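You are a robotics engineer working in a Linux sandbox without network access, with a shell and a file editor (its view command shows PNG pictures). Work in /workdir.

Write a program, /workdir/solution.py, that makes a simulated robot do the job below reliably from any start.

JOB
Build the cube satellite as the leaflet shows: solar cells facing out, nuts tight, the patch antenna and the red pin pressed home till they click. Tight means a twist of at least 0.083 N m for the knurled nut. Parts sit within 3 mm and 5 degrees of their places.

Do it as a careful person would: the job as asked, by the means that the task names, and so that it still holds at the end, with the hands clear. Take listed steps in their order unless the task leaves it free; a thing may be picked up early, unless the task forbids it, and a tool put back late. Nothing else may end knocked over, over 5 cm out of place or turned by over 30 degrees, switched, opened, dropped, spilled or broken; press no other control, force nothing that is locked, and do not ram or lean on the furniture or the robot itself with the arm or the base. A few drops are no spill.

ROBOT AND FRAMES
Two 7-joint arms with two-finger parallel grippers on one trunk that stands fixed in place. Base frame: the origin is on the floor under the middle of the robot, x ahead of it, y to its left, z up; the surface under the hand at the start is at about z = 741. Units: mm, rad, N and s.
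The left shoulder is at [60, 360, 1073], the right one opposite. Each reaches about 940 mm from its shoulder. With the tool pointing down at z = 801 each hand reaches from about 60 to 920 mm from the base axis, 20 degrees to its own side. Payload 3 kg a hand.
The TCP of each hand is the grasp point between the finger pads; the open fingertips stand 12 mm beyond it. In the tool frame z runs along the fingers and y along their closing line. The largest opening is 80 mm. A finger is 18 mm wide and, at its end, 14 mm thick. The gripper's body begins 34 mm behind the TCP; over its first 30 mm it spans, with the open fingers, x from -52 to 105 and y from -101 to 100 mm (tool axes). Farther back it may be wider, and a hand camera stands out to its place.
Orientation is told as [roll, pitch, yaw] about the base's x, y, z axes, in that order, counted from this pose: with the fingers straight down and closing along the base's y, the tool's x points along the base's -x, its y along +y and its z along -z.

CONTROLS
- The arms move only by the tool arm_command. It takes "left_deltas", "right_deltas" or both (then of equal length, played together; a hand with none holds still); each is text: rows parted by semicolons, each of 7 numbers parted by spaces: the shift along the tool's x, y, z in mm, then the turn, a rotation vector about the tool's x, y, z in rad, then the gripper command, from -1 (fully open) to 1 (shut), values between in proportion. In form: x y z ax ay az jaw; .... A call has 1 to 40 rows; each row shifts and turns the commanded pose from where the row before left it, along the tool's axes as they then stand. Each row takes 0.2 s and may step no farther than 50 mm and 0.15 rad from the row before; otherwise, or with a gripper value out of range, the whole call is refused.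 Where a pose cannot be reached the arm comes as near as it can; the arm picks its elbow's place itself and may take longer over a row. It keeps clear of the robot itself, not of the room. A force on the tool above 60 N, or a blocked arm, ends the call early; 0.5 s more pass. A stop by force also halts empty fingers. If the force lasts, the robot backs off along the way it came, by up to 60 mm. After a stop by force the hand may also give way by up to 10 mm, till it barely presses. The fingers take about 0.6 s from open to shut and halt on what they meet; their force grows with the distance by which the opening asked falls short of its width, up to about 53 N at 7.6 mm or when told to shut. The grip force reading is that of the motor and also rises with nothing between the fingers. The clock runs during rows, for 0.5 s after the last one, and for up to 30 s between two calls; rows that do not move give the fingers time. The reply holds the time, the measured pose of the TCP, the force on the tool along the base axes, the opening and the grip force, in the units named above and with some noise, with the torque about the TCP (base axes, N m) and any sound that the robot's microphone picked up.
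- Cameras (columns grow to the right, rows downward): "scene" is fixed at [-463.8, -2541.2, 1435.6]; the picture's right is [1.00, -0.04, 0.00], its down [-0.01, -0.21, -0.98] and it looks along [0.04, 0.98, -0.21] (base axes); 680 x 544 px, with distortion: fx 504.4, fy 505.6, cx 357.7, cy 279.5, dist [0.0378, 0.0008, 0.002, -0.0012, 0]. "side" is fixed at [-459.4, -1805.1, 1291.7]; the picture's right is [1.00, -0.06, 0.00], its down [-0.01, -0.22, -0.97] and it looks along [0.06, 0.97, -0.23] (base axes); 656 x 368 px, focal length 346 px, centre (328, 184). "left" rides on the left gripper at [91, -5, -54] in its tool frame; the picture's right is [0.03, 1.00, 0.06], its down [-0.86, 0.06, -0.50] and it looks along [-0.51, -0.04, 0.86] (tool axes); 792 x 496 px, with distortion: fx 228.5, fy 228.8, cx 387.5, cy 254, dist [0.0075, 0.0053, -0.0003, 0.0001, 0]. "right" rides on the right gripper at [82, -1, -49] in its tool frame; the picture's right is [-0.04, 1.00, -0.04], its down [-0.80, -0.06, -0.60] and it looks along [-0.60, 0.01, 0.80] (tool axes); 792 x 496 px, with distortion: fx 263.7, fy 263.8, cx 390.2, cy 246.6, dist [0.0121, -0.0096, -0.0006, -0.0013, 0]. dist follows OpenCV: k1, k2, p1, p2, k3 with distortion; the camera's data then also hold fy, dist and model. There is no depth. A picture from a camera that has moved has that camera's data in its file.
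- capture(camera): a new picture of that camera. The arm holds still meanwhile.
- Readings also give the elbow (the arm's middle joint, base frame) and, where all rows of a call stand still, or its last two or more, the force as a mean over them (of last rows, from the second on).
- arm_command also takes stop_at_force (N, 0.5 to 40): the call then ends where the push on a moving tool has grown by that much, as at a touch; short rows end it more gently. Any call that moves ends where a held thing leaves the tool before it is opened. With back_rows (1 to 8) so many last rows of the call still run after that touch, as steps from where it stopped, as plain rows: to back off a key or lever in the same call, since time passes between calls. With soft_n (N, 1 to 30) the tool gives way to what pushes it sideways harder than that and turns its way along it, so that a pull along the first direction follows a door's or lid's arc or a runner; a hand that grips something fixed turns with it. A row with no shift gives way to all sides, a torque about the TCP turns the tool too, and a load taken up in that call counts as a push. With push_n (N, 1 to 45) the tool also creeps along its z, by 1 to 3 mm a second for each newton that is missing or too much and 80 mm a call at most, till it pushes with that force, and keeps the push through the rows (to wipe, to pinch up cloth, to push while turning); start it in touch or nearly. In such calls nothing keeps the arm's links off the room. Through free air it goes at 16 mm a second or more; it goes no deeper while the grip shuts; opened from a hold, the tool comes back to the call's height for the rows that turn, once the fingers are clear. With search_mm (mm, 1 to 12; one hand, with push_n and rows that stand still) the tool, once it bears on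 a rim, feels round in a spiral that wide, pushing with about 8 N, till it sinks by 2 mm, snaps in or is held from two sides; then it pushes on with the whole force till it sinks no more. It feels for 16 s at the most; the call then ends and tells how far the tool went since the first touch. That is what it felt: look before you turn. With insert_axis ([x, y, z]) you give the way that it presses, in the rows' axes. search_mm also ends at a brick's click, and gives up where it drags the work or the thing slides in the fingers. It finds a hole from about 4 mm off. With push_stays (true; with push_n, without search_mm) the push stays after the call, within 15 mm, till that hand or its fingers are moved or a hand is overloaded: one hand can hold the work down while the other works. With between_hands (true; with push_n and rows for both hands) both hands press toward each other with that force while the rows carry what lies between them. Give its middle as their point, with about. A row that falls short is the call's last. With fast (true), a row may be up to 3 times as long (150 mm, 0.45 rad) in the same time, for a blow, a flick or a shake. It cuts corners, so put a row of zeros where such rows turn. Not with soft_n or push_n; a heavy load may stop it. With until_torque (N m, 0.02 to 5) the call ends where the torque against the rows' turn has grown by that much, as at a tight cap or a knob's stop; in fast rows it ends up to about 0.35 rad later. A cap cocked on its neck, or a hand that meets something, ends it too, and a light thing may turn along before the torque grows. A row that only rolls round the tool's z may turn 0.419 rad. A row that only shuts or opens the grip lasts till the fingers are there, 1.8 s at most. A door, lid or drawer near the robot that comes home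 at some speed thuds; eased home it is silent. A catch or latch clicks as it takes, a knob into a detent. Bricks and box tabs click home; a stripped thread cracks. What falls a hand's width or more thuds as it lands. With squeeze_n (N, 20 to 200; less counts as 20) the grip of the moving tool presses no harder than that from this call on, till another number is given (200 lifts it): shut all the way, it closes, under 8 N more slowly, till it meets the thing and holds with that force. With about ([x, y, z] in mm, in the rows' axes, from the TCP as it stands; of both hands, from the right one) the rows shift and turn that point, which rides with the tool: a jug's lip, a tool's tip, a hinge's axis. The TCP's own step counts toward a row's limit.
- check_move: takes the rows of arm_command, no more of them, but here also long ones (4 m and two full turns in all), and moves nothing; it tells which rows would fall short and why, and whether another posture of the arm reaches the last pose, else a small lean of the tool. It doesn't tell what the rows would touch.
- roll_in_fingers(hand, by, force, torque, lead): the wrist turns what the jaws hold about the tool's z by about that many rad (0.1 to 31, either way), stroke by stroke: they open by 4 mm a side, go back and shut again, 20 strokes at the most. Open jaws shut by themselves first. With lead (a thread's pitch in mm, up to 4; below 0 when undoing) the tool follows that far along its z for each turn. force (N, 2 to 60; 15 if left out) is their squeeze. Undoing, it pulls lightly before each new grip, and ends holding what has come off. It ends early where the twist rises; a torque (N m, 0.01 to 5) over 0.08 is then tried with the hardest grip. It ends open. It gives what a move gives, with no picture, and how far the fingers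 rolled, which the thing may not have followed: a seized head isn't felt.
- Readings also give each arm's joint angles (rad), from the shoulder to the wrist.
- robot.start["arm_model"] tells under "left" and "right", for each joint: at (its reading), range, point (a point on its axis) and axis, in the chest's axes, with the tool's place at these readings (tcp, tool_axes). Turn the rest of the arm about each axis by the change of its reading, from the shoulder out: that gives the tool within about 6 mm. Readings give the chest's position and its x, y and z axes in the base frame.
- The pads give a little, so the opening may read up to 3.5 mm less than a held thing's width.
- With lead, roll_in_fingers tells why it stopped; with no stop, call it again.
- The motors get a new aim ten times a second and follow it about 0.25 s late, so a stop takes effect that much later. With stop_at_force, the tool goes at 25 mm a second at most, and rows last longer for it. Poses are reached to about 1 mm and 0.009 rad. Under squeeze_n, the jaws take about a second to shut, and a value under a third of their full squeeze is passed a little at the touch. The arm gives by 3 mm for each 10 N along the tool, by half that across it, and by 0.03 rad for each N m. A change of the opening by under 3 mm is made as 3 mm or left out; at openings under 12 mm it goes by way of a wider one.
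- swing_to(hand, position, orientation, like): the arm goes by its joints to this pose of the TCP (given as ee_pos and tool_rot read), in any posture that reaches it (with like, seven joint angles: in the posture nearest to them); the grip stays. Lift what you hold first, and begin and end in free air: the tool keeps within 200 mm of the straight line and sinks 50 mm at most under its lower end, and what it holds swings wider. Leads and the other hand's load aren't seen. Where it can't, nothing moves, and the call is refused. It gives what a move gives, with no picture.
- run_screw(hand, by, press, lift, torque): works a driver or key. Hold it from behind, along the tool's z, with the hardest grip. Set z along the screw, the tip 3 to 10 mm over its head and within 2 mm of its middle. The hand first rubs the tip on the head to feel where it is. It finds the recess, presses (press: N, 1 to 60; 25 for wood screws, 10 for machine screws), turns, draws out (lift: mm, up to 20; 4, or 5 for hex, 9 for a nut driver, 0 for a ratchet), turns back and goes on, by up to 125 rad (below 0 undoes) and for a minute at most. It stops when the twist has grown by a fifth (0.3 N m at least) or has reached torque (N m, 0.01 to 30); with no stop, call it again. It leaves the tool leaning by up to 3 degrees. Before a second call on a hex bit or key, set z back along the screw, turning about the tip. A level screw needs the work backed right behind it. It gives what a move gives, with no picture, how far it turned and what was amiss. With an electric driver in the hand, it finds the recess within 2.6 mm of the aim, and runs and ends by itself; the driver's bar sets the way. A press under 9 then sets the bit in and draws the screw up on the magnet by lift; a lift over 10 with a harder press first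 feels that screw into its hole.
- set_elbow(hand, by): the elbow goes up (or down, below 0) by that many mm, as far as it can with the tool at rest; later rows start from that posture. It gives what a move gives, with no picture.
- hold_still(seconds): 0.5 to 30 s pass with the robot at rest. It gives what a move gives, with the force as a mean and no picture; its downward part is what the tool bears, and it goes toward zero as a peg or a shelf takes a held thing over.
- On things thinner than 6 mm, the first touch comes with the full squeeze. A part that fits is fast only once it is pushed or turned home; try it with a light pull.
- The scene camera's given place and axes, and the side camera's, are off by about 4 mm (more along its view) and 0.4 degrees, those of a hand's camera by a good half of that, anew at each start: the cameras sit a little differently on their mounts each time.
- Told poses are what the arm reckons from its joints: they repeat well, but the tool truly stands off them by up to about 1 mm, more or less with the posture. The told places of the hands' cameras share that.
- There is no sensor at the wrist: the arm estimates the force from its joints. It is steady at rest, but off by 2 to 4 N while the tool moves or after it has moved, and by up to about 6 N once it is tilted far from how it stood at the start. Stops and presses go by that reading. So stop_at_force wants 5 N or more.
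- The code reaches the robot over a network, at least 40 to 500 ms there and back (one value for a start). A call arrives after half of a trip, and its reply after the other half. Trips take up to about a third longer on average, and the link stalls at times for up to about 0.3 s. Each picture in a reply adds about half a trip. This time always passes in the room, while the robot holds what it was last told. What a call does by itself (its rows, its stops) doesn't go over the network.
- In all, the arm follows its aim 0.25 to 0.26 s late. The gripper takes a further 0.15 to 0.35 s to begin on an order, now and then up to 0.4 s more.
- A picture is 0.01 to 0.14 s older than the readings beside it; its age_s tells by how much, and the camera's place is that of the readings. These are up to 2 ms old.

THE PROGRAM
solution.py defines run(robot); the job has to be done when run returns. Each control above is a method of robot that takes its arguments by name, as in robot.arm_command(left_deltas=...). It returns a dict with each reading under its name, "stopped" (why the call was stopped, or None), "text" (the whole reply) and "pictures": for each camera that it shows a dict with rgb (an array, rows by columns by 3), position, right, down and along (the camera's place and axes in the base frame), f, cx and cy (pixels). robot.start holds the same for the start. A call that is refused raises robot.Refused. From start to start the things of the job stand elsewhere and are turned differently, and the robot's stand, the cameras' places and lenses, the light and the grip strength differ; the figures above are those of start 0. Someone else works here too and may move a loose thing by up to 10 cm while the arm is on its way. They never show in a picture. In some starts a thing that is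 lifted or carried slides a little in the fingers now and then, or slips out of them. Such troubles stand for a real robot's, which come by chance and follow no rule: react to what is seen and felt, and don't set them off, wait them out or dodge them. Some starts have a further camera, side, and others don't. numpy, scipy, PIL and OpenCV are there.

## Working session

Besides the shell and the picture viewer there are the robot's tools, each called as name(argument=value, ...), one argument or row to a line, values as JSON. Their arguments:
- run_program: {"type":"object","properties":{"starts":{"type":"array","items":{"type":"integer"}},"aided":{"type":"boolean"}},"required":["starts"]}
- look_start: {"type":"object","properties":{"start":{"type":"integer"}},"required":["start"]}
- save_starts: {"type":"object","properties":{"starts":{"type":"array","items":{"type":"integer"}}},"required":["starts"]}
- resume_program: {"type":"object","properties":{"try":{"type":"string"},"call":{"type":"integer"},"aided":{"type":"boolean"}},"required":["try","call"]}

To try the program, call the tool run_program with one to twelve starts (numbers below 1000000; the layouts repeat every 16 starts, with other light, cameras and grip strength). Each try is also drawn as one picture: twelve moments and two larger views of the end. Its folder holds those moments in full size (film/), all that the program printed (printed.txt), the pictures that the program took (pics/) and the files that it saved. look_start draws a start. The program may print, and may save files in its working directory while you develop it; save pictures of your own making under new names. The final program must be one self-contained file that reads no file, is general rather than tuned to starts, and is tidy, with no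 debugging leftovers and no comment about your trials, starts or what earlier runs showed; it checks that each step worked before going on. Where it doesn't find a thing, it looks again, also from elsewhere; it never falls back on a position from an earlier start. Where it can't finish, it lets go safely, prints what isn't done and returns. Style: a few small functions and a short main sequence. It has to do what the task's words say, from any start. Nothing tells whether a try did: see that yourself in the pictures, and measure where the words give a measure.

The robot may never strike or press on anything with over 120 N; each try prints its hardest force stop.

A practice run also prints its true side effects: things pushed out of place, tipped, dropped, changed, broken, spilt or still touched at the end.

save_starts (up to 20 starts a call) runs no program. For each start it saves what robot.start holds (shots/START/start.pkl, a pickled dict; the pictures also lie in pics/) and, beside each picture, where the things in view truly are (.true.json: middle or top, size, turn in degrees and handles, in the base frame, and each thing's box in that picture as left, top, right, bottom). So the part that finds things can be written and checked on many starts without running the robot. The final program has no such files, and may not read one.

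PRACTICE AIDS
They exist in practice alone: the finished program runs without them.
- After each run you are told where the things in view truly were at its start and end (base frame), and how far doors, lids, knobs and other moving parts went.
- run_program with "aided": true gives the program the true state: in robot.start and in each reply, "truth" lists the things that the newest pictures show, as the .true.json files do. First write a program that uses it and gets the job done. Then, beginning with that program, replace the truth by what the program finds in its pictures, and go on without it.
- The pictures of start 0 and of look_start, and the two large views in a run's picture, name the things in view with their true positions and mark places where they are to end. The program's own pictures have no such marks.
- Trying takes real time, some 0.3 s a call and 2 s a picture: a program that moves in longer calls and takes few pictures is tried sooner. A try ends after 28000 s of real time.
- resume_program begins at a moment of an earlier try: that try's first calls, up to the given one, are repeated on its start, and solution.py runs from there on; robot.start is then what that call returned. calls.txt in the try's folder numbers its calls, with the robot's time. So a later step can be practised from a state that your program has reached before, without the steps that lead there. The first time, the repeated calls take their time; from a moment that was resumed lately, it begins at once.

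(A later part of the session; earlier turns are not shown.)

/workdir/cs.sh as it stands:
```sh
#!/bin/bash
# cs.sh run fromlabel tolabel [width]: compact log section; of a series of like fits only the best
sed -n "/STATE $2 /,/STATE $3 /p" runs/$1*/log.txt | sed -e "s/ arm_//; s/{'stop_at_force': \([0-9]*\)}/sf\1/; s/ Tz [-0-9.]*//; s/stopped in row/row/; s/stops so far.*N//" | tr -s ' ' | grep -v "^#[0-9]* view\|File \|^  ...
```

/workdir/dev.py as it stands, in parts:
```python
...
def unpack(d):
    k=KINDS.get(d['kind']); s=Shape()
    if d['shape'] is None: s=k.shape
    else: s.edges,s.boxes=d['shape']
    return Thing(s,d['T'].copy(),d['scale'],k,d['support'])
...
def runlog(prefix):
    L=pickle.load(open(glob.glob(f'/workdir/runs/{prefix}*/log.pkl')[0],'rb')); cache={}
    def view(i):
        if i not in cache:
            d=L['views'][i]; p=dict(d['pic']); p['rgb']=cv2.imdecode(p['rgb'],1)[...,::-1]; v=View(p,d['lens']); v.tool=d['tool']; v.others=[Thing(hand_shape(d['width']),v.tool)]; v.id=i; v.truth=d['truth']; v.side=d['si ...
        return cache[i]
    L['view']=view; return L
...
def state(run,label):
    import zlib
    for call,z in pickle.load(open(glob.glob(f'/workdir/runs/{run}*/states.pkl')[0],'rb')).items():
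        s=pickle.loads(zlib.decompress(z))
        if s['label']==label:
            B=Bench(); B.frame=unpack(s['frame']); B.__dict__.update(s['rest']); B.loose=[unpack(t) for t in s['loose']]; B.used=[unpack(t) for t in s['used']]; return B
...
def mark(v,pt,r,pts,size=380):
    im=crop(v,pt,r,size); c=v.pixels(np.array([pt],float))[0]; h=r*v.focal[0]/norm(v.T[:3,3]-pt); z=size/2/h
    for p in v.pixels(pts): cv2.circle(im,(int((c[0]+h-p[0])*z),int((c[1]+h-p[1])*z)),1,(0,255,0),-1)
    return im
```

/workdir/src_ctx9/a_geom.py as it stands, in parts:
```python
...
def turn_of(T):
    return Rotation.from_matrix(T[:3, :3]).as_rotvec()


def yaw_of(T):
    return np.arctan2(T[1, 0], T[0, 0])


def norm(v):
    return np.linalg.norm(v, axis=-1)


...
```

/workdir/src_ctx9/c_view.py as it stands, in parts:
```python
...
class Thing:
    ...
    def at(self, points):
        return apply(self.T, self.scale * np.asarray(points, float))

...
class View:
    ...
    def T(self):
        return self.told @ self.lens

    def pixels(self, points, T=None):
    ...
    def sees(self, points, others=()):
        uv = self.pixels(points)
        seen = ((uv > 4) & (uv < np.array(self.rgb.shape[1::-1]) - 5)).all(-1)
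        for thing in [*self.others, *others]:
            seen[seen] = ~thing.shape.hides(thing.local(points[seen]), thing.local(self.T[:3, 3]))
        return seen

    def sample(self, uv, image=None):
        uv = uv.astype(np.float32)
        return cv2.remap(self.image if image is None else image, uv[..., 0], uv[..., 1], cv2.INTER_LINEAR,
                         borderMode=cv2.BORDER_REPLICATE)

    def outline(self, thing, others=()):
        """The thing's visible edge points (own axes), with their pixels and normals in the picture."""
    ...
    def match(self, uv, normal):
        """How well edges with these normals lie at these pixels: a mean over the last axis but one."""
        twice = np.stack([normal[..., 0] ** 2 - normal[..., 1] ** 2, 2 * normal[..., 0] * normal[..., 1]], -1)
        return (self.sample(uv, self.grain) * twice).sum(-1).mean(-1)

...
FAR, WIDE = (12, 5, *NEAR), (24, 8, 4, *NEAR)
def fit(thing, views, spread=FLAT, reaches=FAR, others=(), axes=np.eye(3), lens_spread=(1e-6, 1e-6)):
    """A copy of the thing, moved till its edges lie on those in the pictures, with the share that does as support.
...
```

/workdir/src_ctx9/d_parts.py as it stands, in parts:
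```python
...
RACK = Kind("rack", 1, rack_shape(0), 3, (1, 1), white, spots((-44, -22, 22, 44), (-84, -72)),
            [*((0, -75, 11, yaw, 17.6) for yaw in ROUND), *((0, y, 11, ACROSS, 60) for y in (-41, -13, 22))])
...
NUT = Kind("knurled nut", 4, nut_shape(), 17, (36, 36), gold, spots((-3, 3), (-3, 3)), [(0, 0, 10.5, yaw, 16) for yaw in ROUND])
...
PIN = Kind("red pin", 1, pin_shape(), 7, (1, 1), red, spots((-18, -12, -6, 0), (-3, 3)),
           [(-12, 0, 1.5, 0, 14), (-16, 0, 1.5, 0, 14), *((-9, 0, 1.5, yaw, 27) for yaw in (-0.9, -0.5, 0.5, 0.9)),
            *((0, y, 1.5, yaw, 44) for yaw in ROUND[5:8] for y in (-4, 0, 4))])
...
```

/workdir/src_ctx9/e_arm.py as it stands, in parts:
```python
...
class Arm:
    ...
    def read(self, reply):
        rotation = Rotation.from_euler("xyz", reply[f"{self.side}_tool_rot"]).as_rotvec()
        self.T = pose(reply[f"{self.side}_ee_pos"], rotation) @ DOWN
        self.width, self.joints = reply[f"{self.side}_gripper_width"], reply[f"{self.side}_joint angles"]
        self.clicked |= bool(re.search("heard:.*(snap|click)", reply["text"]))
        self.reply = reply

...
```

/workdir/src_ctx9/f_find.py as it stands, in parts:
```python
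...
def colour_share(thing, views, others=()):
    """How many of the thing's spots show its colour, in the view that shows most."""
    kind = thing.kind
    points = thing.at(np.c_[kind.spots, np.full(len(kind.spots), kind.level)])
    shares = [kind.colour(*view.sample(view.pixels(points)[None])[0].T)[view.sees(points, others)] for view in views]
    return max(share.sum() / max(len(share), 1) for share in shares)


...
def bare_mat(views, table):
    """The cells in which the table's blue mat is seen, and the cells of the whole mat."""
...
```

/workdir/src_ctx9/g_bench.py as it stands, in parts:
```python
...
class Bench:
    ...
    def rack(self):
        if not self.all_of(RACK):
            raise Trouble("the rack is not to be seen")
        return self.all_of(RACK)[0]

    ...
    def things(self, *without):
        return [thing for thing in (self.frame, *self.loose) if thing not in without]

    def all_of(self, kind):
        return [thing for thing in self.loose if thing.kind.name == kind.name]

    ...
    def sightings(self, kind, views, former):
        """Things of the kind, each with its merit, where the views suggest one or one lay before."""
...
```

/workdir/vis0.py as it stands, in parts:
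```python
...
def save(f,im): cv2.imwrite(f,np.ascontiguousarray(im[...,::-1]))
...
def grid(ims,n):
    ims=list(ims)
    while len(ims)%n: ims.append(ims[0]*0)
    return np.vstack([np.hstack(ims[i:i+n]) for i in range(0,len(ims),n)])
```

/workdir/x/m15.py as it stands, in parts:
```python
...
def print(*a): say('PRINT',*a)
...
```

View /workdir/v/t.png

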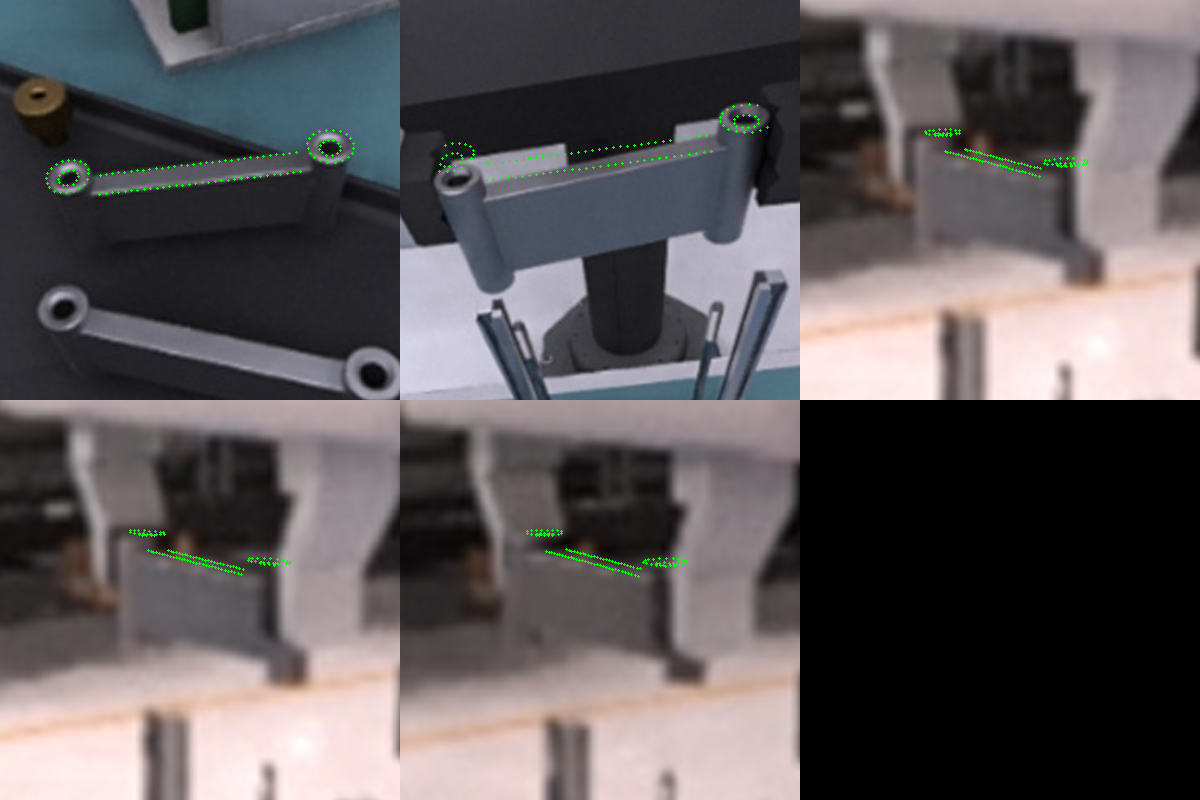

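```bash
cd /workdir && export OMP_NUM_THREADS=1 && cat > e2.py <<'E'
import glob,re,collections
rows=[]
for d in sorted(glob.glob('runs/029*')+glob.glob('runs/03[0457]*')):
    lines=open(d+'/log.txt').read().split('\n'); cur=None; seq=[]
    for l in lines:
        m=re.match(r'\s+fit \d+ (firm|best_slid) (.*?) \[([\d, ]+)\] sup ([\d.]+)',l)
        if m:
            who,kind,vs,s=m.groups(); two=',' in vs; s=float(s)
            if who=='firm' and not two: cur=dict(d=d[5:],kind=kind,f1=s,s1=0,f2=0,s2=0,v=vs); seq.append(cur)
            elif cur: k=who[0].replace('b','s')+('2' if two else '1'); cur[k]=max(cur[k],s)
        if 'STATE' in l or 'PRINT' in l:
            for i,c in enumerate(seq): c['i']=i; c['n']=len(seq); c['end']='ok' if 'STATE' in l else l[6:50]
            rows+=seq; seq=[]; cur=None
by=collections.defaultdict(list)
for r in rows:
    if r['i']==r['n']-1 and r['end']=='ok': by[r['kind']].append(r['f1'])
import numpy as np
for k,v in by.items(): print(k,len(v),np.percentile(v,[0,5,25,50]).round(2))
for r in rows:
    if r['f1']<.4 and r['kind']!='red pin' and r['i']<2: print(*r.values())
E
python3 e2.py
```

```text
battery board 25 [0.18 0.25 0.6  0.74]
spacer bar 97 [0.23 0.5  0.57 0.63]
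computer board 25 [0.2  0.39 0.7  0.76]
radio board 23 [0.37 0.38 0.67 0.74]
solar panel 91 [0.43 0.52 0.62 0.71]
antenna deck 22 [0.34 0.37 0.56 0.63]
knurled nut 73 [0.36 0.46 0.55 0.62]
red pin 6 [0.33 0.36 0.47 0.49]
patch antenna 6 [0.57 0.57 0.59 0.66]
029_start39 battery board 0.31 0 0.22 0.54 28 0 1 ok
029_start39 radio board 0.37 0 0.38 0.59 50 0 1 ok
029_start39 knurled nut 0.36 0 0.38 0.5 69 0 1 ok
029_start44 antenna deck 0.12 0 0.13 0.42 71 0 2 ok
029_start44 antenna deck 0.37 0 0.5 0.6 73 1 2 ok
030_start49 spacer bar 0.32 0 0.26 0.66 39 0 1 ok
030_start49 antenna deck 0.21 0 0.21 0.49 62 0 2 ok
030_start51 computer board 0.38 0 0.43 0.72 39 0 1 ok
034_start56 antenna deck 0.34 0 0.34 0.65 68 0 1 ok
035_start54 battery board 0.39 0 0.46 0.51 23 0 1 ok
035_start54 radio board 0.37 0 0.45 0.51 51 0 1 ok
035_start55 battery board 0.18 0 0.23 0.64 23 0 1 ok
035_start55 computer board 0.2 0 0.27 0.71 33 0 1 ok
035_start55 spacer bar 0.36 0 0.32 0.59 40 0 1 ok
037_start57 spacer bar 0.22 0 0.36 0.37 50 0 2 Trouble: a thing slipped from the fingers
037_start57 spacer bar 0.14 0 0.22 0.48 52 1 2 Trouble: a thing slipped from the fingers
037_start59 battery board 0.24 0 0.21 0.6 36 0 1 ok
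037_start59 spacer bar 0.23 0 0.22 0.55 51 0 1 ok
```

```bash
cd /workdir && export OMP_NUM_THREADS=1 && grep -n "^table\|^kinds" runs/037_start59/log.txt | cut -c1-300; ./cs.sh 037_start59 step6 step10 170 | grep -v "w 80.0\|w 79\|true " | head -90
```

```text
38:table 750.1048252502785 size 129.98684862277955 [array([0.23, 2.57, 0.57]), array([-0.27, -3.04,  2.18])] [('rack', 61), ('ante', 69), ('radi', 74), ('batt', 69), ('comp', 64), ('patc', 55), ('knur', 70), ('knur', 68), ('knur', 71), ('knur', 66), ('spac', 66), ('spac', 60), ('spac', 60), ('spac',
134:kinds [('ant', False, 56), ('rad', False, 61), ('bat', False, 57), ('com', False, 58), ('pat', False, 53), ('knu', False, 52), ('knu', False, 51), ('knu', 'F1', 42), ('knu', 'F1', 42), ('spa', False, 62), ('spa', False, 59), ('spa', False, 52), ('spa', 'F2', 57), ('red', False, 40)]
151:kinds [('ant', False, 56), ('rad', False, 59), ('bat', False, 55), ('com', False, 58), ('pat', False, 51), ('knu', False, 60), ('knu', False, 57), ('knu', 'F1', 49), ('knu', 'F1', 60), ('spa', False, 70), ('spa', False, 69), ('spa', False, 69), ('spa', 'F2', 56), ('red', False, 46)]
=== STATE step6 call 241 t 552.4 527.8 real 610
PRINT Trouble: the rack is not to be seen
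#242 l [702.7 386.2 994.5] F [-1.9 -1.1 -0.6] w 80.1 0.0 q0.6,-0.2 
#244 l [ 697.2 105.6 1013.5] F [-0.8 -2.8 -0.6] w 80.1 0.1 q0.7,-0.1 
#246 l [ 419.4 480.3 1080.5] F [ 0. -2.8 -2.7] w 80.1 0.0 q-0.6,-0.4 
#247 r [ 729.4 -320.1 996. ] F [ 0.2 -1.9 -0.2] w 77.7 0.1 q0.7,-0.1 
#249 r [ 703.7 -52.6 1017.7] F [ 0.1 -2.2 1.2] w 77.7 0.2 q0.9,0.0 
#251 r [ 712.2 -137.9 914.6] F [-0.5 -2.3 0.6] w 77.7 0.1 q0.6,-0.1 
 fit 196 follow rack [66] sup 0.88 at [ 727.97 -131.34 750.21] -87.4 moved [0.65 0.62 0.06] [-0. 0. -0.3]
 fit 204 next_panel solar panel [66] sup 0.73 at [ 696.95 -133.11 754.8 ] -87.3 moved [ 0.36 -0.07 -0.01] [0.63 0. 0.04]
#253 r [ 695.5 -133.5 892.2] F [ 0.8 -0.8 0.6] w 32.4 0.1 q0.6,0.2 
#254 r [ 696.1 -133.6 872.9] F [-0.2 -2.1 1.5] w 12.3 0.0 q0.6,0.2 
#255 r sf10 [ 696. -133.6 847.9] F [ 1. -1.3 1.9] w 12.3 0.2 q0.7,0.2 
#256 r {'squeeze_n': 200} [ 696. -133.6 848. ] F [ 1. -1.3 1.7] w 1.5 31.5 q0.7,0.2 
#257 r [661.9 -5.6 983.8] F [-1.8 -1.4 -1.1] w 1.5 31.0 q0.6,0.5 
 fit 212 firm solar panel [67] sup 0.45 at [661.69 -6.25 890.51] 2.9 moved [ 0.01 -0.07 -0. ] [0.16 0. 0.04]
 fit 214 follow frame [67] sup 0.65 at [658.77 42.35 750.09] 2.6 moved [-0.27 1.12 0. ] [ 0. 0. -0.26]
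#259 l [ 658.5 276.6 1002.4] F [ 0.9 -1.3 -3.7] w 80.1 0.1 q0.3,-0.5 
#261 l [ 419.6 480.4 1079.9] F [-0.7 -1.2 -0.1] w 80.1 0.1 q-0.6,-0.4 
 fit 215 watch frame [68] sup 0.56 at [658.77 42.35 750.09] 2.6 moved [ 0. -0. 0.] [0. 0. 0.]
 fit 216 firm solar panel [67, 68] sup 0.47 at [661.82 -6.17 890.5 ] 2.8 moved [ 0.14 -0. -0.01] [ 0.17 0.01 -0.03]
 fit 227 best_slid solar panel [67, 68] sup 0.68 at [661.71 -5.99 888.07] 3.2 moved [0.06 0.18 6.56] [0.52 0.09 0.34]
#262 r [661.5 -4.8 974.4] F [-0.1 -2.5 0.2] w 1.5 31.7 q0.6,0.5 
#263 r sf12 [661.4 -4.7 862.6] F [ 0.9 -1.3 3.8] w 1.5 31.2 q0.8,0.4 
#264 r [661.3 -4.7 862.6] F [ 0.5 -1.2 1.6] w 12.3 0.1 q0.8,0.4 
#265 r [661.4 -4.9 910.9] F [-1.3 -1.4 -0.2] w 12.3 0.2 q0.7,0.4 
=== STATE step7 call 266 t 611.0 622.8 real 707
 fit 230 follow rack [69] sup 0.81 at [ 727.44 -131.04 750.28] -87.3 moved [-0.31 -0.52 0.08] [-0. 0. 0.05]
 fit 239 next_panel solar panel [69] sup 0.72 at [ 731.6 -131.13 754.9 ] -87.4 moved [0.28 0.15 0.02] [-0.4 -0. -0.05]
#269 r [ 730.6 -131.5 893.4] F [ 0.1 -1.1 0.3] w 31.8 0.0 q0.7,0.1 
#270 r [ 730.6 -131.5 872.4] F [ 0. -2.2 0.3] w 12.9 0.0 q0.7,0.1 
#271 r sf10 [ 730.9 -131.7 848. ] F [-0.5 -1.6 0.3] w 12.9 0.0 q0.8,0.1 
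#272 r {'squeeze_n': 200} [ 731. -131.7 848. ] F [-0.2 -1.5 0.4] w 1.2 30.9 q0.8,0.1 
#273 r [ 730.4 -131.4 946.9] F [-0.1 -1.8 0.4] w 0.0 24.2 q0.6,0.2 row 3 (right hand): the held thing left the tool; the commanded pose is now the measured one
PRINT Trouble: a thing slipped from the fingers
#274 r [ 730.2 -131.3 999.9] F [-0.3 -2.4 0.3] w 0.0 24.3 q0.6,0.2 
#275 r [ 420. -480.1 1079.7] F [-0.6 0.3 -0.2] w 0.0 24.2 q-0.5,-0.1 
#276 l [701.8 386.7 994.4] F [-1.7 -2. -2.2] w 80.1 0.1 q0.6,-0.3 
#278 l [ 696.7 104.8 1013.9] F [-0.6 -2.2 -3.5] w 80.1 0.0 q0.7,-0.2 
#280 l [ 419.8 480.4 1080.7] F [-0.1 -1.5 0.3] w 80.1 0.1 q-0.6,-0.5 
#281 r [ 729.3 -320.9 996.4] F [-0.6 -0.7 0. ] w 0.0 23.6 q0.7,0.1 
#283 r [ 702.7 -51.8 1016.9] F [ 0.8 -3.4 -0.3] w 0.0 24.3 q0.9,0.2 
#285 r [ 747.4 -135.8 914.5] F [ 0.2 -2.9 1.1] w 0.0 24.4 q0.7,0.1 
 fit 247 follow rack [74] sup 0.83 at [ 727.12 -130.99 750.23] -87.4 moved [-0.24 0.44 0.1 ] [-0. 0. -0.29]
 fit 256 next_panel solar panel [74] sup 0.76 at [ 731.21 -130.55 754.84] -87.5 moved [-0.25 0.1 0.01] [-0.21 -0. -0.12]
#287 r [ 729. -130.7 892.8] F [ 0.8 -1.7 0.7] w 32.1 0.1 q0.7,0.4 
#288 r [ 729.6 -130.4 873.2] F [ 0.5 -1. 1.8] w 12.0 0.0 q0.7,0.3 
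#289 r sf10 [ 729.8 -130.5 848.1] F [-0.2 -1.4 1.1] w 12.0 0.0 q0.8,0.3 
#290 r {'squeeze_n': 200} [ 729.9 -130.5 848.1] F [ 0. -1.2 1.3] w 1.2 30.8 q0.8,0.3 
#291 r [657. 89.1 984. ] F [ 0.5 -2. 1.6] w 1.2 30.7 q0.7,0.2 
 fit 263 firm solar panel [75] sup 0.72 at [656.42 88.65 890.99] -176.6 moved [-0.04 -0.24 -0.01] [ 0.32 -0. 0.01]
 fit 265 follow frame [75] sup 0.68 at [658.21 42.62 750.12] 2.8 moved [-0.75 0.94 -0.03] [-0. 0. -0.27]
#293 l [ 658.2 276.6 1002.4] F [-0.6 -1.5 -3.2] w 80.1 0.1 q0.4,-0.7 
#295 l [ 419.9 480.2 1080.2] F [ 0.3 -0.9 -0.1] w 80.1 0.0 q-0.6,-0.5 
 fit 266 watch frame [76] sup 0.55 at [658.28 42.59 750.11] 2.8 moved [-0. -0. 0.] [-0. 0. 0.]
 fit 267 firm solar panel [75, 76] sup 0.75 at [655.3 88.58 891.01] -176.6 moved [ 1.08 -0.23 0.01] [0.32 0.15 0.02]
 fit 275 best_slid solar panel [75, 76] sup 0.77 at [655.65 88.48 890.9 ] -176.5 moved [ 0.76 -0.08 5.91] [0.47 0.65 0.1 ]
#296 r [657.6 89.5 971.7] F [ 0. -1.5 -1.5] w 1.2 31.0 q0.7,0.2 
#297 r sf12 [658. 89.3 860.1] F [ 0.7 -2.4 3.6] w 1.2 31.2 q0.9,0.2 
#298 r [657.9 89.2 858. ] F [ 1.1 -2.1 1. ] w 12.3 0.1 q0.9,0.2 
#299 r [657.7 89.4 907.8] F [-0.3 -0.8 -0.2] w 12.3 0.1 q0.8,0.2 
=== STATE step8 call 300 t 701.0 712.4 real 826
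 fit 281 follow rack [77] sup 0.79 at [ 726.98 -130.77 750.33] -87.5 moved [-0.23 -0.14 0.1 ] [-0. 0. -0.16]
 fit 289 next_panel solar panel [77] sup 0.71 at [ 765.93 -129.26 754.92] -87.6 moved [ 0.17 -0.02 -0.01] [ 0.66 0. -0.02]
#303 r [ 764.6 -129.7 892.7] F [-1.3 -1.2 -0.1] w 32.4 0.0 q0.8,0.4 
#304 r [ 765.1 -129.5 873. ] F [-0.4 -0.8 -0.7] w 12.3 0.0 q0.9,0.4 
#305 r sf10 [ 765. -129.5 847.9] F [-1.4 -1.8 0.5] w 12.3 0.0 q0.9,0.4 
#306 r {'squeeze_n': 200} [ 765.1 -129.5 848. ] F [-0.9 -1.8 0.7] w 1.2 30.8 q0.9,0.4 
#307 r [ 764.8 -129.8 984.3] F [-0.1 -1.5 0.8] w 0.0 22.2 q0.7,0.4 row 4 (right hand): the held thing left the tool; the commanded pose is now the measured one
PRINT Trouble: a thing slipped from the fingers
#308 r [ 420.3 -480.1 1080. ] F [ 0.6 -1.4 2.4] w 0.0 22.2 q-0.5,0.1 
#309 l [702.8 385.4 994.4] F [ 0.7 -2.1 0.3] w 80.1 0.0 q0.6,-0.4 
#311 l [ 697.6 105.3 1013.4] F [ 0.4 -2.2 -2.3] w 80.1 0.1 q0.8,-0.3 
#313 l [ 420.7 479.9 1079.9] F [ 1.1 -1.2 0.1] w 80.1 0.1 q-0.6,-0.6 
#314 r [ 728.8 -322.1 997.7] F [ 1.4 -1.1 0.1] w 0.0 21.5 q0.7,0.3 
#316 r [ 704.4 -49.5 1018.2] F [ 0.8 -3.8 -0.7] w 0.0 22.4 q0.9,0.4 
#318 r [ 780.9 -135.5 913.2] F [-0.2 -1.6 1.5] w 0.0 21.8 q0.9,0.3 
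 fit 298 follow rack [82] sup 0.85 at [ 726.12 -130.74 750.3 ] -87.6 moved [-0.19 0.31 0.14] [-0. 0. -0.36]
 fit 305 next_panel solar panel [82] sup 0.65 at [ 765.12 -129.02 754.85] -87.8 moved [-0.1 0.04 -0.06] [ 0.03 0. -0.19]
#320 r [ 767.2 -128.3 893.2] F [-0.1 -0.9 1.4] w 32.1 0.1 q0.9,0.6 
#321 r [ 767.7 -129.3 872.8] F [ 0.3 -1.2 0.8] w 12.0 0.1 q0.9,0.6 
#322 r sf10 [ 767.9 -129.2 848. ] F [-0.3 -2. 2.9] w 12.0 0.0 q1.0,0.6 
#323 r {'squeeze_n': 200} [ 767.9 -129.1 848. ] F [-0.7 -2.4 2.9] w 1.2 30.8 q1.0,0.6 
#324 r [611.3 38.3 983.9] F [-0.4 -1.2 0.7] w 1.2 30.9 q0.6,0.7 
 fit 314 firm solar panel [83] sup 0.71 at [611.42 38. 890.51] -86.3 moved [ 0.05 -0.13 -0. ] [0.35 0. 0.59]
 fit 316 follow frame [83] sup 0.64 at [658.9 42.35 750.13] 2.5 moved [-0.03 0.77 0.02] [ 0. 0. -0.58]
#326 l [ 750.1 258.1 1002.3] F [-0.3 -3. -3.6] w 80.1 0.1 q0.8,-0.5 
#328 l [ 420.1 480. 1079.5] F [-0.5 -2.5 -0.4] w 80.1 0.1 q-0.6,-0.6 
 fit 317 watch frame [84] sup 0.59 at [658.9 42.35 750.13] 2.5 moved [0. 0. 0.] [-0. 0. 0.]
 fit 318 firm solar panel [83, 84] sup 0.75 at [611.52 37.2 890.45] -86.3 moved [ 0.86 -0.07 -0.07] [0.38 0.03 0.59]
```

```bash
cd /workdir && export OMP_NUM_THREADS=1 && sed -n 122,134p runs/037_start59/log.txt | grep view; cat > e2.py <<'E'
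from dev import *
L=runlog('037_start59'); B=state('037_start59','arranged'); rack=B.rack
import re
lines=open('runs/037_start59/log.txt').read().split('\n')
ids=[int(l.split()[2]) for l in lines[120:134] if ' view ' in l][-4:]
V=[L['view'](i) for i in ids]; former=B.loose; B.loose=[]; B.bare,B.mat=bare_mat(V,B.table)
print(rack.T[:3,3],np.degrees(yaw_of(rack.T)))
for s,t in B.sightings(RACK,V,former): print(round(s,3),t.T[:3,3],np.degrees(yaw_of(t.T)),t.support,colour_share(t,V))
pts=rack.at(np.c_[RACK.spots,np.full(len(RACK.spots),3)])
for v in V: print(v.sample(v.pixels(pts)[None])[0].round().tolist(), v.sees(pts))
save('v/t.png',grid([mark(v,rack.T[:3,3],130,pts,400) for v in V],4))
E
python3 e2.py
```

```text
#94 view 26 left
#96 view 27 left
#99 view 28 right
#101 view 29 right
[ 728.819 -132.665  750.184] -87.58564190015596
0.123 [ 727.205 -130.52   750.154] -86.96338701924148 0.37037073668300646 1.0
0.036 [ 644.047 -134.721  750.138] 92.6294634679187 0.16557358064620434 0.8368552
0.057 [683.739 -92.908 750.096] 3.907246367770125 0.28393668550117984 1.0
0.037 [ 770.307 -131.475  750.121] -89.34220462918272 0.18473558903505824 1.0
0.15 [ 727.214 -130.56   750.152] -87.00850800756821 0.35986649536802245 1.0
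[[88.0, 115.0, 143.0], [90.0, 116.0, 142.0], [90.0, 116.0, 143.0], [90.0, 116.0, 141.0], [91.0, 117.0, 144.0], [89.0, 114.0, 140.0], [91.0, 117.0, 144.0], [87.0, 111.0, 137.0]] [False False False False False False False False]
[[225.0, 226.0, 221.0], [216.0, 218.0, 211.0], [203.0, 205.0, 198.0], [182.0, 183.0, 177.0], [211.0, 213.0, 207.0], [208.0, 210.0, 205.0], [228.0, 230.0, 225.0], [219.0, 221.0, 216.0]] [ True  True  True  True  True  True  True  True]
[[193.0, 181.0, 171.0], [184.0, 175.0, 164.0], [175.0, 165.0, 154.0], [167.0, 158.0, 148.0], [188.0, 178.0, 167.0], [180.0, 169.0, 159.0], [200.0, 190.0, 181.0], [193.0, 183.0, 173.0]] [ True  True  True  True  True  True  True  True]
[[202.0, 191.0, 181.0], [188.0, 175.0, 167.0], [178.0, 168.0, 157.0], [162.0, 153.0, 143.0], [197.0, 184.0, 176.0], [187.0, 174.0, 165.0], [216.0, 205.0, 195.0], [207.0, 196.0, 185.0]] [ True  True  True  True  True  True  True  True]
```

View /workdir/v/t.png

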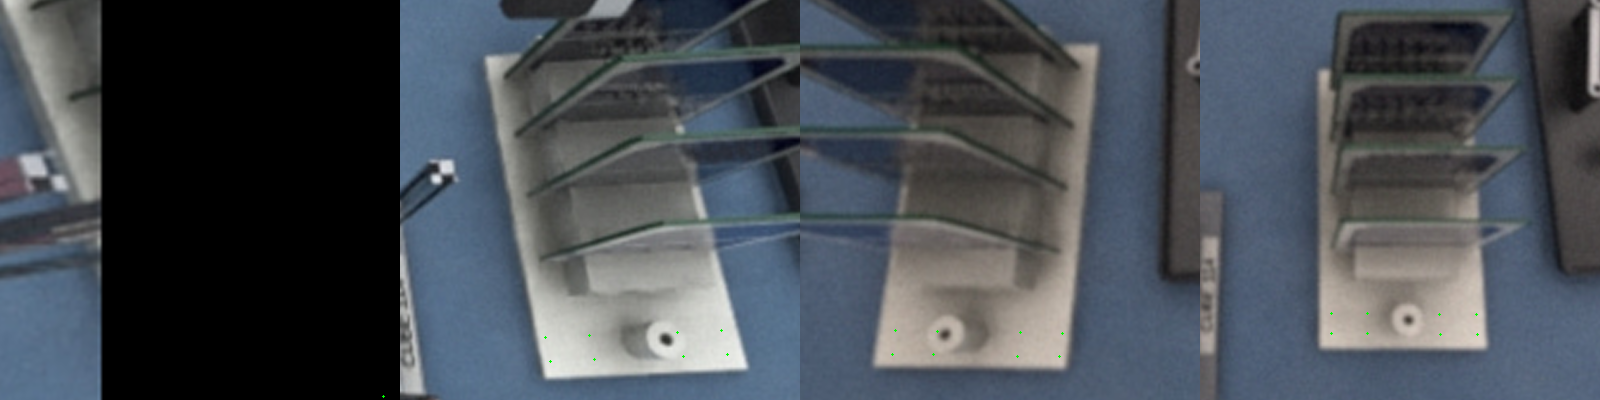

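```bash
cd /workdir && export OMP_NUM_THREADS=1 && grep "calibrate" runs/037_start59/log.txt | cut -c1-150; cat > e2.py <<'E'
from dev import *
L=runlog('037_start59'); B=state('037_start59','arranged'); rack=B.rack
V=[L['view'](i) for i in (26,27,28,29)]
print([(t['name'],t['centre'],t['foot_top_z']) for t in V[1].truth if 'frame' in t['name']], B.table)
for t in [rack,B.frame,B.all_of(PIN)[0],B.all_of(NUT)[0]]:
  for v in V:
    f=fit(t,[v],reaches=FAR[1:],others=B.things(t)); print(t.kind.name,v.id,v.T[:3,3].round(),f.T[:3,3].round(1),round(np.degrees(yaw_of(f.T)),1),round(f.support,2))
  f=fit(t,V[1:],(5,5,3,1e-4,1e-4,.3,1e-5),reaches=FAR[1:],others=B.things(t)); print(' free z',f.T[:3,3].round(1),round(f.support,2))
for v in V[1:3]: print(v.lens[:3,3],np.degrees(turn_of(v.lens)))
E
python3 e2.py
```

```text
   fit 0 calibrate frame [6, 7, 8, 9, 10] sup 0.56 at [694.5   54.28 751.74] -28.3 moved [0.49 2.87 1.32] [ 0.   0.  -0.4]
   fit 1 calibrate frame [11, 12, 13, 14, 15] sup 0.78 at [695.04  52.82 748.47] -28.1 moved [ 1.66  1.83 -1.95] [-0.   -0.   -0.15]
   fit 2 calibrate frame [6, 7, 8, 9, 10] sup 0.56 at [694.53  54.24 750.1 ] -28.4 moved [ 0.04 -0.02 -0.  ] [ 0.    0.   -0.09]
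   fit 3 calibrate frame [11, 12, 13, 14, 15] sup 0.77 at [695.08  52.78 750.1 ] -28.1 moved [ 0.05 -0.02 -0.  ] [-0.   -0.   -0.05]
[('satellite frame', [660.0, 40.0, 813.0], [749.0, 877.0])] 750.1048252502785
rack 26 [ 643.  359. 1070.] [ 726.9 -138.3  750.2] -87.3 0.79
rack 27 [ 638.   79. 1090.] [ 727.5 -133.9  750.2] -87.7 0.71
rack 28 [ 658. -350. 1071.] [ 728.9 -129.   750.2] -86.9 0.81
rack 29 [ 640.  -76. 1093.] [ 726.3 -130.7  750.2] -87.0 0.81
 free z [ 727.3 -130.5  753.5] 0.53
frame 26 [ 643.  359. 1070.] [659.6  38.9 750.1] 2.8 0.81
frame 27 [ 638.   79. 1090.] [660.   39.2 750.1] 2.8 0.87
frame 28 [ 658. -350. 1071.] [662.3  44.2 750.1] 2.7 0.5
frame 29 [ 640.  -76. 1093.] [659.8  41.9 750.1] 2.6 0.63
 free z [660.1  40.3 752.6] 0.42
red pin 26 [ 643.  359. 1070.] [844.5 145.8 750.1] -1.5 0.0
red pin 27 [ 638.   79. 1090.] [844.  145.4 750.1] -2.7 0.79
red pin 28 [ 658. -350. 1071.] [848.  149.8 750.1] -2.1 0.6
red pin 29 [ 640.  -76. 1093.] [844.7 147.8 750.1] -1.7 0.79
 free z [843.5 145.3 753. ] 0.64
knurled nut 26 [ 643.  359. 1070.] [ 781.6 -301.4  754.1] -0.0 0.0
knurled nut 27 [ 638.   79. 1090.] [ 778.1 -301.2  754.1] -0.0 0.03
knurled nut 28 [ 658. -350. 1071.] [ 780.6 -302.8  754.1] -0.0 0.01
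knurled nut 29 [ 640.  -76. 1093.] [ 781.  -300.4  754.1] -0.0 0.01
 free z [ 777.9 -302.2  753.2] 0.02
[0.227 2.575 0.569] [-0.025  0.08   0.238]
[-0.266 -3.043  2.175] [ 0.16  -0.192  0.34 ]
```

```bash
cd /workdir && cat t10.py t14.py; grep -c "" runs/037_start5*/log.txt; for r in 55 59; do grep "follow knurled" runs/037_start$r/log.txt | cut -c1-130 | tail -22; done
```

```text
from dev import *
# detection regression: args = old survey numbers or run prefixes
import time
K={'battery':BATTERY,'computer':COMPUTER,'radio':RADIO,'deck':DECK,'spacer':SPACER,'nut':NUT,'patch':PATCH,'safety':PIN,'rack':RACK}
C=pickle.load(open('cals2.pkl','rb'))
def data(n):
    b=Bench()
    if '_' not in n:
        n=int(n); d=load(n); b.frame=cached_bench(n).frame; truth=d['truth']
        for s in('left','right'): d['lens'][s][:]=C[n,s][0]
        V=[v for k,v in d['V'].items() if k.split('_')[1] in('start','side','mid')]
    else:
        L=runlog(n); V=[L['view'](i) for i in range(6)]; b.frame=state(n,'survey').frame; truth=[t for v in L['views'][:16] for t in v['truth'] or []]
    b.table=b.frame.T[2,3]; return b,V,truth
def one(n):
    cv2.setNumThreads(1); b,V,truth=data(n); t0=time.time(); b.find_loose(V); row=[]
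    for name,k in K.items():
        tr=[tpose(t) for t in truth if name in t['name']]
        if name=='rack' and truth: tr=[tpose(min((t for t in truth if 'solar' in t['name']),key=lambda t:t['centre'][0]))@shift(0,31*b.scale,-5)]
        o=[]
        for th in b.all_of(k):
            e=[inv(T)@th.T for T in tr if norm(T[:2,3]-th.T[:2,3])<12]
            bad=e and(norm(e[0][:3,3])>3 or abs(wrap(yaw_of(e[0]),2*np.pi/k.turns[1]))>.1)
            o.append('%d%s'%(100*th.support,'?' if not e and truth else '!%s%.0f'%(e[0][:3,3].round(0),np.degrees(yaw_of(e[0]))) if bad else ''))
        row.append(name[:3]+':'+','.join(o)+(' MISSING' if len(o)<k.count else ''))
    print(n,' '.join(row),'%.0fs'%(time.time()-t0),flush=True)
ALL=[*map(str,STARTS),'026_start32','027_start33','027_start34','027_start35','027_start36']
if __name__=='__main__':
    from multiprocessing import Pool
    Pool(2).map(one,sys.argv[1:] or ALL,1)
from dev import *
_s=Bench.sightings
def show(self,kind,views,former):
    r=sorted(_s(self,kind,views,former),key=lambda x:-x[0])
    if kind.name[:3] in('knu','spa'): print('  ',kind.name[:3],FALLEN.index(kind) if kind in FALLEN else '-',' '.join('%.0f/%.0f(%.0f,%.0f)'%(1000*m,100*t.support,*t.T[:2,3]) for m,t in r[:5]))
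    return r
Bench.sightings=show
for run,label,vs in (('033','dropped',range(-4,0)),('029_start43','step13',range(63,67)),('029_start43','step14',range(70,74)),('030_start50','survey',range(6))):
    B=state(run,label); L=runlog(run); V=[L['view'](i) for i in vs]; B.loose=[]; print(run)
    B.find_loose(V); print([(t.kind.name[:3],t.kind in FALLEN and FALLEN.index(t.kind),*t.T[:2,3].round().astype(int).tolist()) for t in B.loose if t.kind.name[:3] in('knu','spa')])
runs/037_start55/log.txt:1023
runs/037_start57/log.txt:605
runs/037_start58/log.txt:1032
runs/037_start59/log.txt:1014
   fit 321 follow knurled nut [77] sup 0.88 at [ 677.98 -396.15  742.51] 0.0 moved [-0.49 -2.16 -0.03] [-0. -0. -0.]
   fit 322 follow knurled nut [77] sup 0.88 at [ 677.98 -396.16  742.51] 0.0 moved [-0.49 -2.17 -0.03] [-0. -0. -0.]
   fit 352 follow knurled nut [80] sup 0.88 at [ 688.56 -363.63  742.47] 0.0 moved [-0.19 -1.64 -0.02] [ 0.   -0.    0.02]
   fit 353 follow knurled nut [80] sup 0.88 at [ 688.57 -363.67  742.47] 0.0 moved [-0.17 -1.67 -0.02] [ 0.   -0.    0.02]
   fit 383 follow knurled nut [83] sup 0.24 at [ 675.7  -519.54  738.64] -12.1 moved [-0.6   0.26  0.  ] [0.   0.   0.97]
   fit 384 follow knurled nut [83] sup 0.34 at [ 677.14 -526.22  738.63] -13.4 moved [ 2.31 -5.92 -0.01] [ 0.    0.   -0.32]
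   fit 385 follow knurled nut [88] sup 0.32 at [ 676.89 -519.09  738.66] -5.5 moved [ 0.43 -0.   -0.  ] [ 0.   -0.    2.03]
   fit 386 follow knurled nut [88] sup 0.29 at [ 676.46 -524.19  738.68] -4.2 moved [ 0.67 -5.12  0.02] [ 0.   -0.    3.29]
   fit 387 follow knurled nut [93] sup 0.41 at [ 664.27 -190.78  738.51] -89.2 moved [-0.03 -0.5  -0.01] [ 0.   -0.    1.96]
   fit 388 follow knurled nut [93] sup 0.33 at [ 665.62 -190.87  738.52] -91.5 moved [ 0.03  0.86 -0.01] [-0.   -0.   -0.32]
   fit 427 follow knurled nut [96] sup 0.17 at [ 677.77 -522.79  738.69] 95.5 moved [ 0.28 -0.35 -0.  ] [-0.   -0.    2.49]
   fit 428 follow knurled nut [96] sup 0.29 at [ 671.18 -518.18  738.67] 90.2 moved [ 5.23  5.99 -0.03] [-0.   -0.   -2.76]
   fit 429 follow knurled nut [101] sup 0.38 at [ 675.43 -522.69  738.64] -44.2 moved [-0.11 -0.14 -0.  ] [0.   0.   3.17]
   fit 430 follow knurled nut [101] sup 0.38 at [ 675.43 -522.69  738.64] -44.2 moved [-0.11 -0.14 -0.  ] [0.   0.   3.17]
   fit 431 follow knurled nut [106] sup 0.21 at [ 677.76 -524.11  738.7 ] 88.3 moved [-0.48 -0.31  0.01] [ 0.   0.  -5.3]
   fit 432 follow knurled nut [106] sup 0.29 at [ 670.98 -517.91  738.67] 91.1 moved [ 6.13  6.06 -0.03] [-0.    0.   -2.47]
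   fit 433 follow knurled nut [111] sup 0.20 at [ 677.8  -524.21  738.69] 89.3 moved [-0.39  0.16  0.01] [ 0.   0.  -3.2]
   fit 434 follow knurled nut [111] sup 0.22 at [ 671.47 -519.6   738.66] 85.7 moved [ 4.5   6.28 -0.02] [-0.    0.   -6.85]
   fit 435 follow knurled nut [116] sup 0.22 at [ 677.78 -524.82  738.68] 93.9 moved [ 0.02 -0.25  0.  ] [ 0.    0.   -1.59]
   fit 436 follow knurled nut [116] sup 0.21 at [ 670.6  -520.03  738.65] 89.8 moved [ 5.48  6.43 -0.03] [-0.    0.   -5.69]
   fit 437 follow knurled nut [121] sup 0.17 at [ 677.74 -524.01  738.68] 92.8 moved [-0.14  0.12  0.  ] [-0.    0.    0.52]
   fit 438 follow knurled nut [121] sup 0.30 at [ 676.69 -528.38  738.68] 89.1 moved [-4.47  1.35 -0.  ] [-0.   -0.   -3.14]
   fit 16 follow knurled nut [22] sup 0.80 at [ 775.09 -340.46  754.05] 0.0 moved [ 0.98 -1.   -0.02] [ 0.   -0.   -0.04]
   fit 17 follow knurled nut [22] sup 0.80 at [ 775.11 -340.46  754.04] -0.1 moved [ 1.   -1.   -0.02] [ 0.   -0.   -0.11]
   fit 18 follow knurled nut [23] sup 0.10 at [ 770.78 -480.07  756.1 ] 94.3 moved [-0.03 -0.78 -0.06] [-3.84  0.    1.95]
   fit 19 follow knurled nut [23] sup 0.25 at [ 770.76 -475.42  756.1 ] 90.4 moved [ 2.08 -0.76  4.08] [-0.28  0.    0.14]
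   fit 24 follow knurled nut [30] sup 0.16 at [ 764.47 -465.75  750.05] 82.0 moved [ 0.39  0.67 -0.  ] [-0.    0.    0.74]
   fit 25 follow knurled nut [30] sup 0.39 at [ 769.89 -468.88  750.06] 85.3 moved [-1.88 -5.17  0.01] [ 0.   -0.    4.12]
   fit 386 follow knurled nut [92] sup 0.87 at [ 761.78 -365.38  754.13] -0.5 moved [ 0.93 -0.34  0.01] [-0. -0. -0.]
   fit 387 follow knurled nut [92] sup 0.88 at [ 761.78 -365.38  754.13] -0.5 moved [ 0.92 -0.34  0.01] [-0. -0.  0.]
   fit 403 follow knurled nut [94] sup 0.75 at [ 766.02 -265.95  754.28] -0.1 moved [ 0.72  0.38 -0.  ] [ 0.   -0.   -0.04]
   fit 404 follow knurled nut [94] sup 0.62 at [ 766.21 -265.8   754.26] -0.0 moved [ 0.91  0.53 -0.02] [ 0.   -0.   -0.03]
   fit 422 follow knurled nut [97] sup 0.14 at [ 765.87 -465.54  750.1 ] 95.4 moved [ 0.36 -0.22  0.  ] [-0.    0.    1.79]
   fit 423 follow knurled nut [97] sup 0.33 at [ 768.03 -468.89  750.09] 94.7 moved [-3.12 -2.17 -0.01] [0.   0.   1.05]
   fit 424 follow knurled nut [102] sup 0.13 at [ 766.09 -465.91  750.09] 91.2 moved [ 0.22 -0.41 -0.  ] [ 0.   -0.   -2.75]
   fit 425 follow knurled nut [102] sup 0.34 at [ 767.71 -469.01  750.08] 94.6 moved [-2.98 -1.8  -0.01] [ 0.   -0.    0.56]
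   fit 426 follow knurled nut [107] sup 0.24 at [ 767.48 -467.54  750.09] 95.7 moved [-0.35  0.07  0.  ] [-0.   -0.   -0.91]
   fit 427 follow knurled nut [107] sup 0.35 at [ 767.6  -469.1   750.08] 94.5 moved [-1.91  0.13 -0.01] [-0.    0.   -2.04]
   fit 428 follow knurled nut [112] sup 0.10 at [ 625.62 -326.76  750.12] 103.3 moved [ 0.16 -0.16  0.  ] [ 0.   -0.   -0.09]
   fit 429 follow knurled nut [112] sup 0.20 at [ 627.67 -329.04  750.12] 106.3 moved [-2.53 -1.63 -0.  ] [ 0.   -0.    2.95]
   fit 430 follow knurled nut [117] sup 0.28 at [ 767.6  -468.12  750.22] 94.7 moved [-0.34  0.38 -0.01] [-0.   -0.   -0.56]
   fit 431 follow knurled nut [117] sup 0.37 at [ 767.68 -468.78  750.22] 93.3 moved [-1.    0.36 -0.01] [-0.    0.   -1.96]
   fit 432 follow knurled nut [122] sup 0.12 at [ 766.35 -465.96  750.05] 90.0 moved [ 0.33 -0.09  0.  ] [-0.    0.   -5.05]
   fit 433 follow knurled nut [122] sup 0.34 at [ 767.67 -469.03  750.04] 95.2 moved [-2.85 -1.13 -0.01] [ 0.   -0.    0.21]
```

```bash
cd /workdir && export OMP_NUM_THREADS=1 && cat > e2.py <<'E'
from dev import *
ims=[]
for run,ids in(('037_start55',(384,387,429,437)),('037_start59',(25,423,429,431))):
  L=runlog(run)
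  for i in ids:
    f=L['fits'][i]; v=L['view'](f['views'][-1]); t=unpack(f['thing']); 
    ims.append(mark(v,t.at([0,0,8]),22,t.at(v.outline(t)[0]),330)); print(i,t.T[:3,3],[(x['centre'],x['yaw'],x['tilt'],x['foot_top_z']) for x in v.truth if 'nut' in x['name'] and norm(np.array(x['centre'][:2])-t.T[:2,3])<15])
save('v/t.png',grid(ims,4))
E
python3 e2.py
```

```text
384 [ 677.143 -526.22   738.626] [([676.0, -527.0, 746.0], -51.0, 68, [734.0, 757.0])]
387 [ 664.268 -190.783  738.509] [([666.0, -191.0, 746.0], 178.0, 90, [737.0, 755.0])]
429 [ 675.427 -522.692  738.636] [([676.0, -527.0, 746.0], -51.0, 68, [734.0, 757.0])]
437 [ 677.745 -524.008  738.68 ] [([676.0, -527.0, 746.0], -51.0, 68, [734.0, 757.0])]
25 [ 769.889 -468.885  750.058] [([769.0, -469.0, 757.0], 2.0, 90, [748.0, 766.0])]
423 [ 768.029 -468.893  750.09 ] [([769.0, -469.0, 757.0], 2.0, 90, [748.0, 766.0])]
429 [ 627.668 -329.038  750.12 ] [([627.0, -331.0, 757.0], 92.0, 90, [746.0, 768.0])]
431 [ 767.678 -468.779  750.219] [([769.0, -469.0, 757.0], 2.0, 90, [748.0, 766.0])]
```

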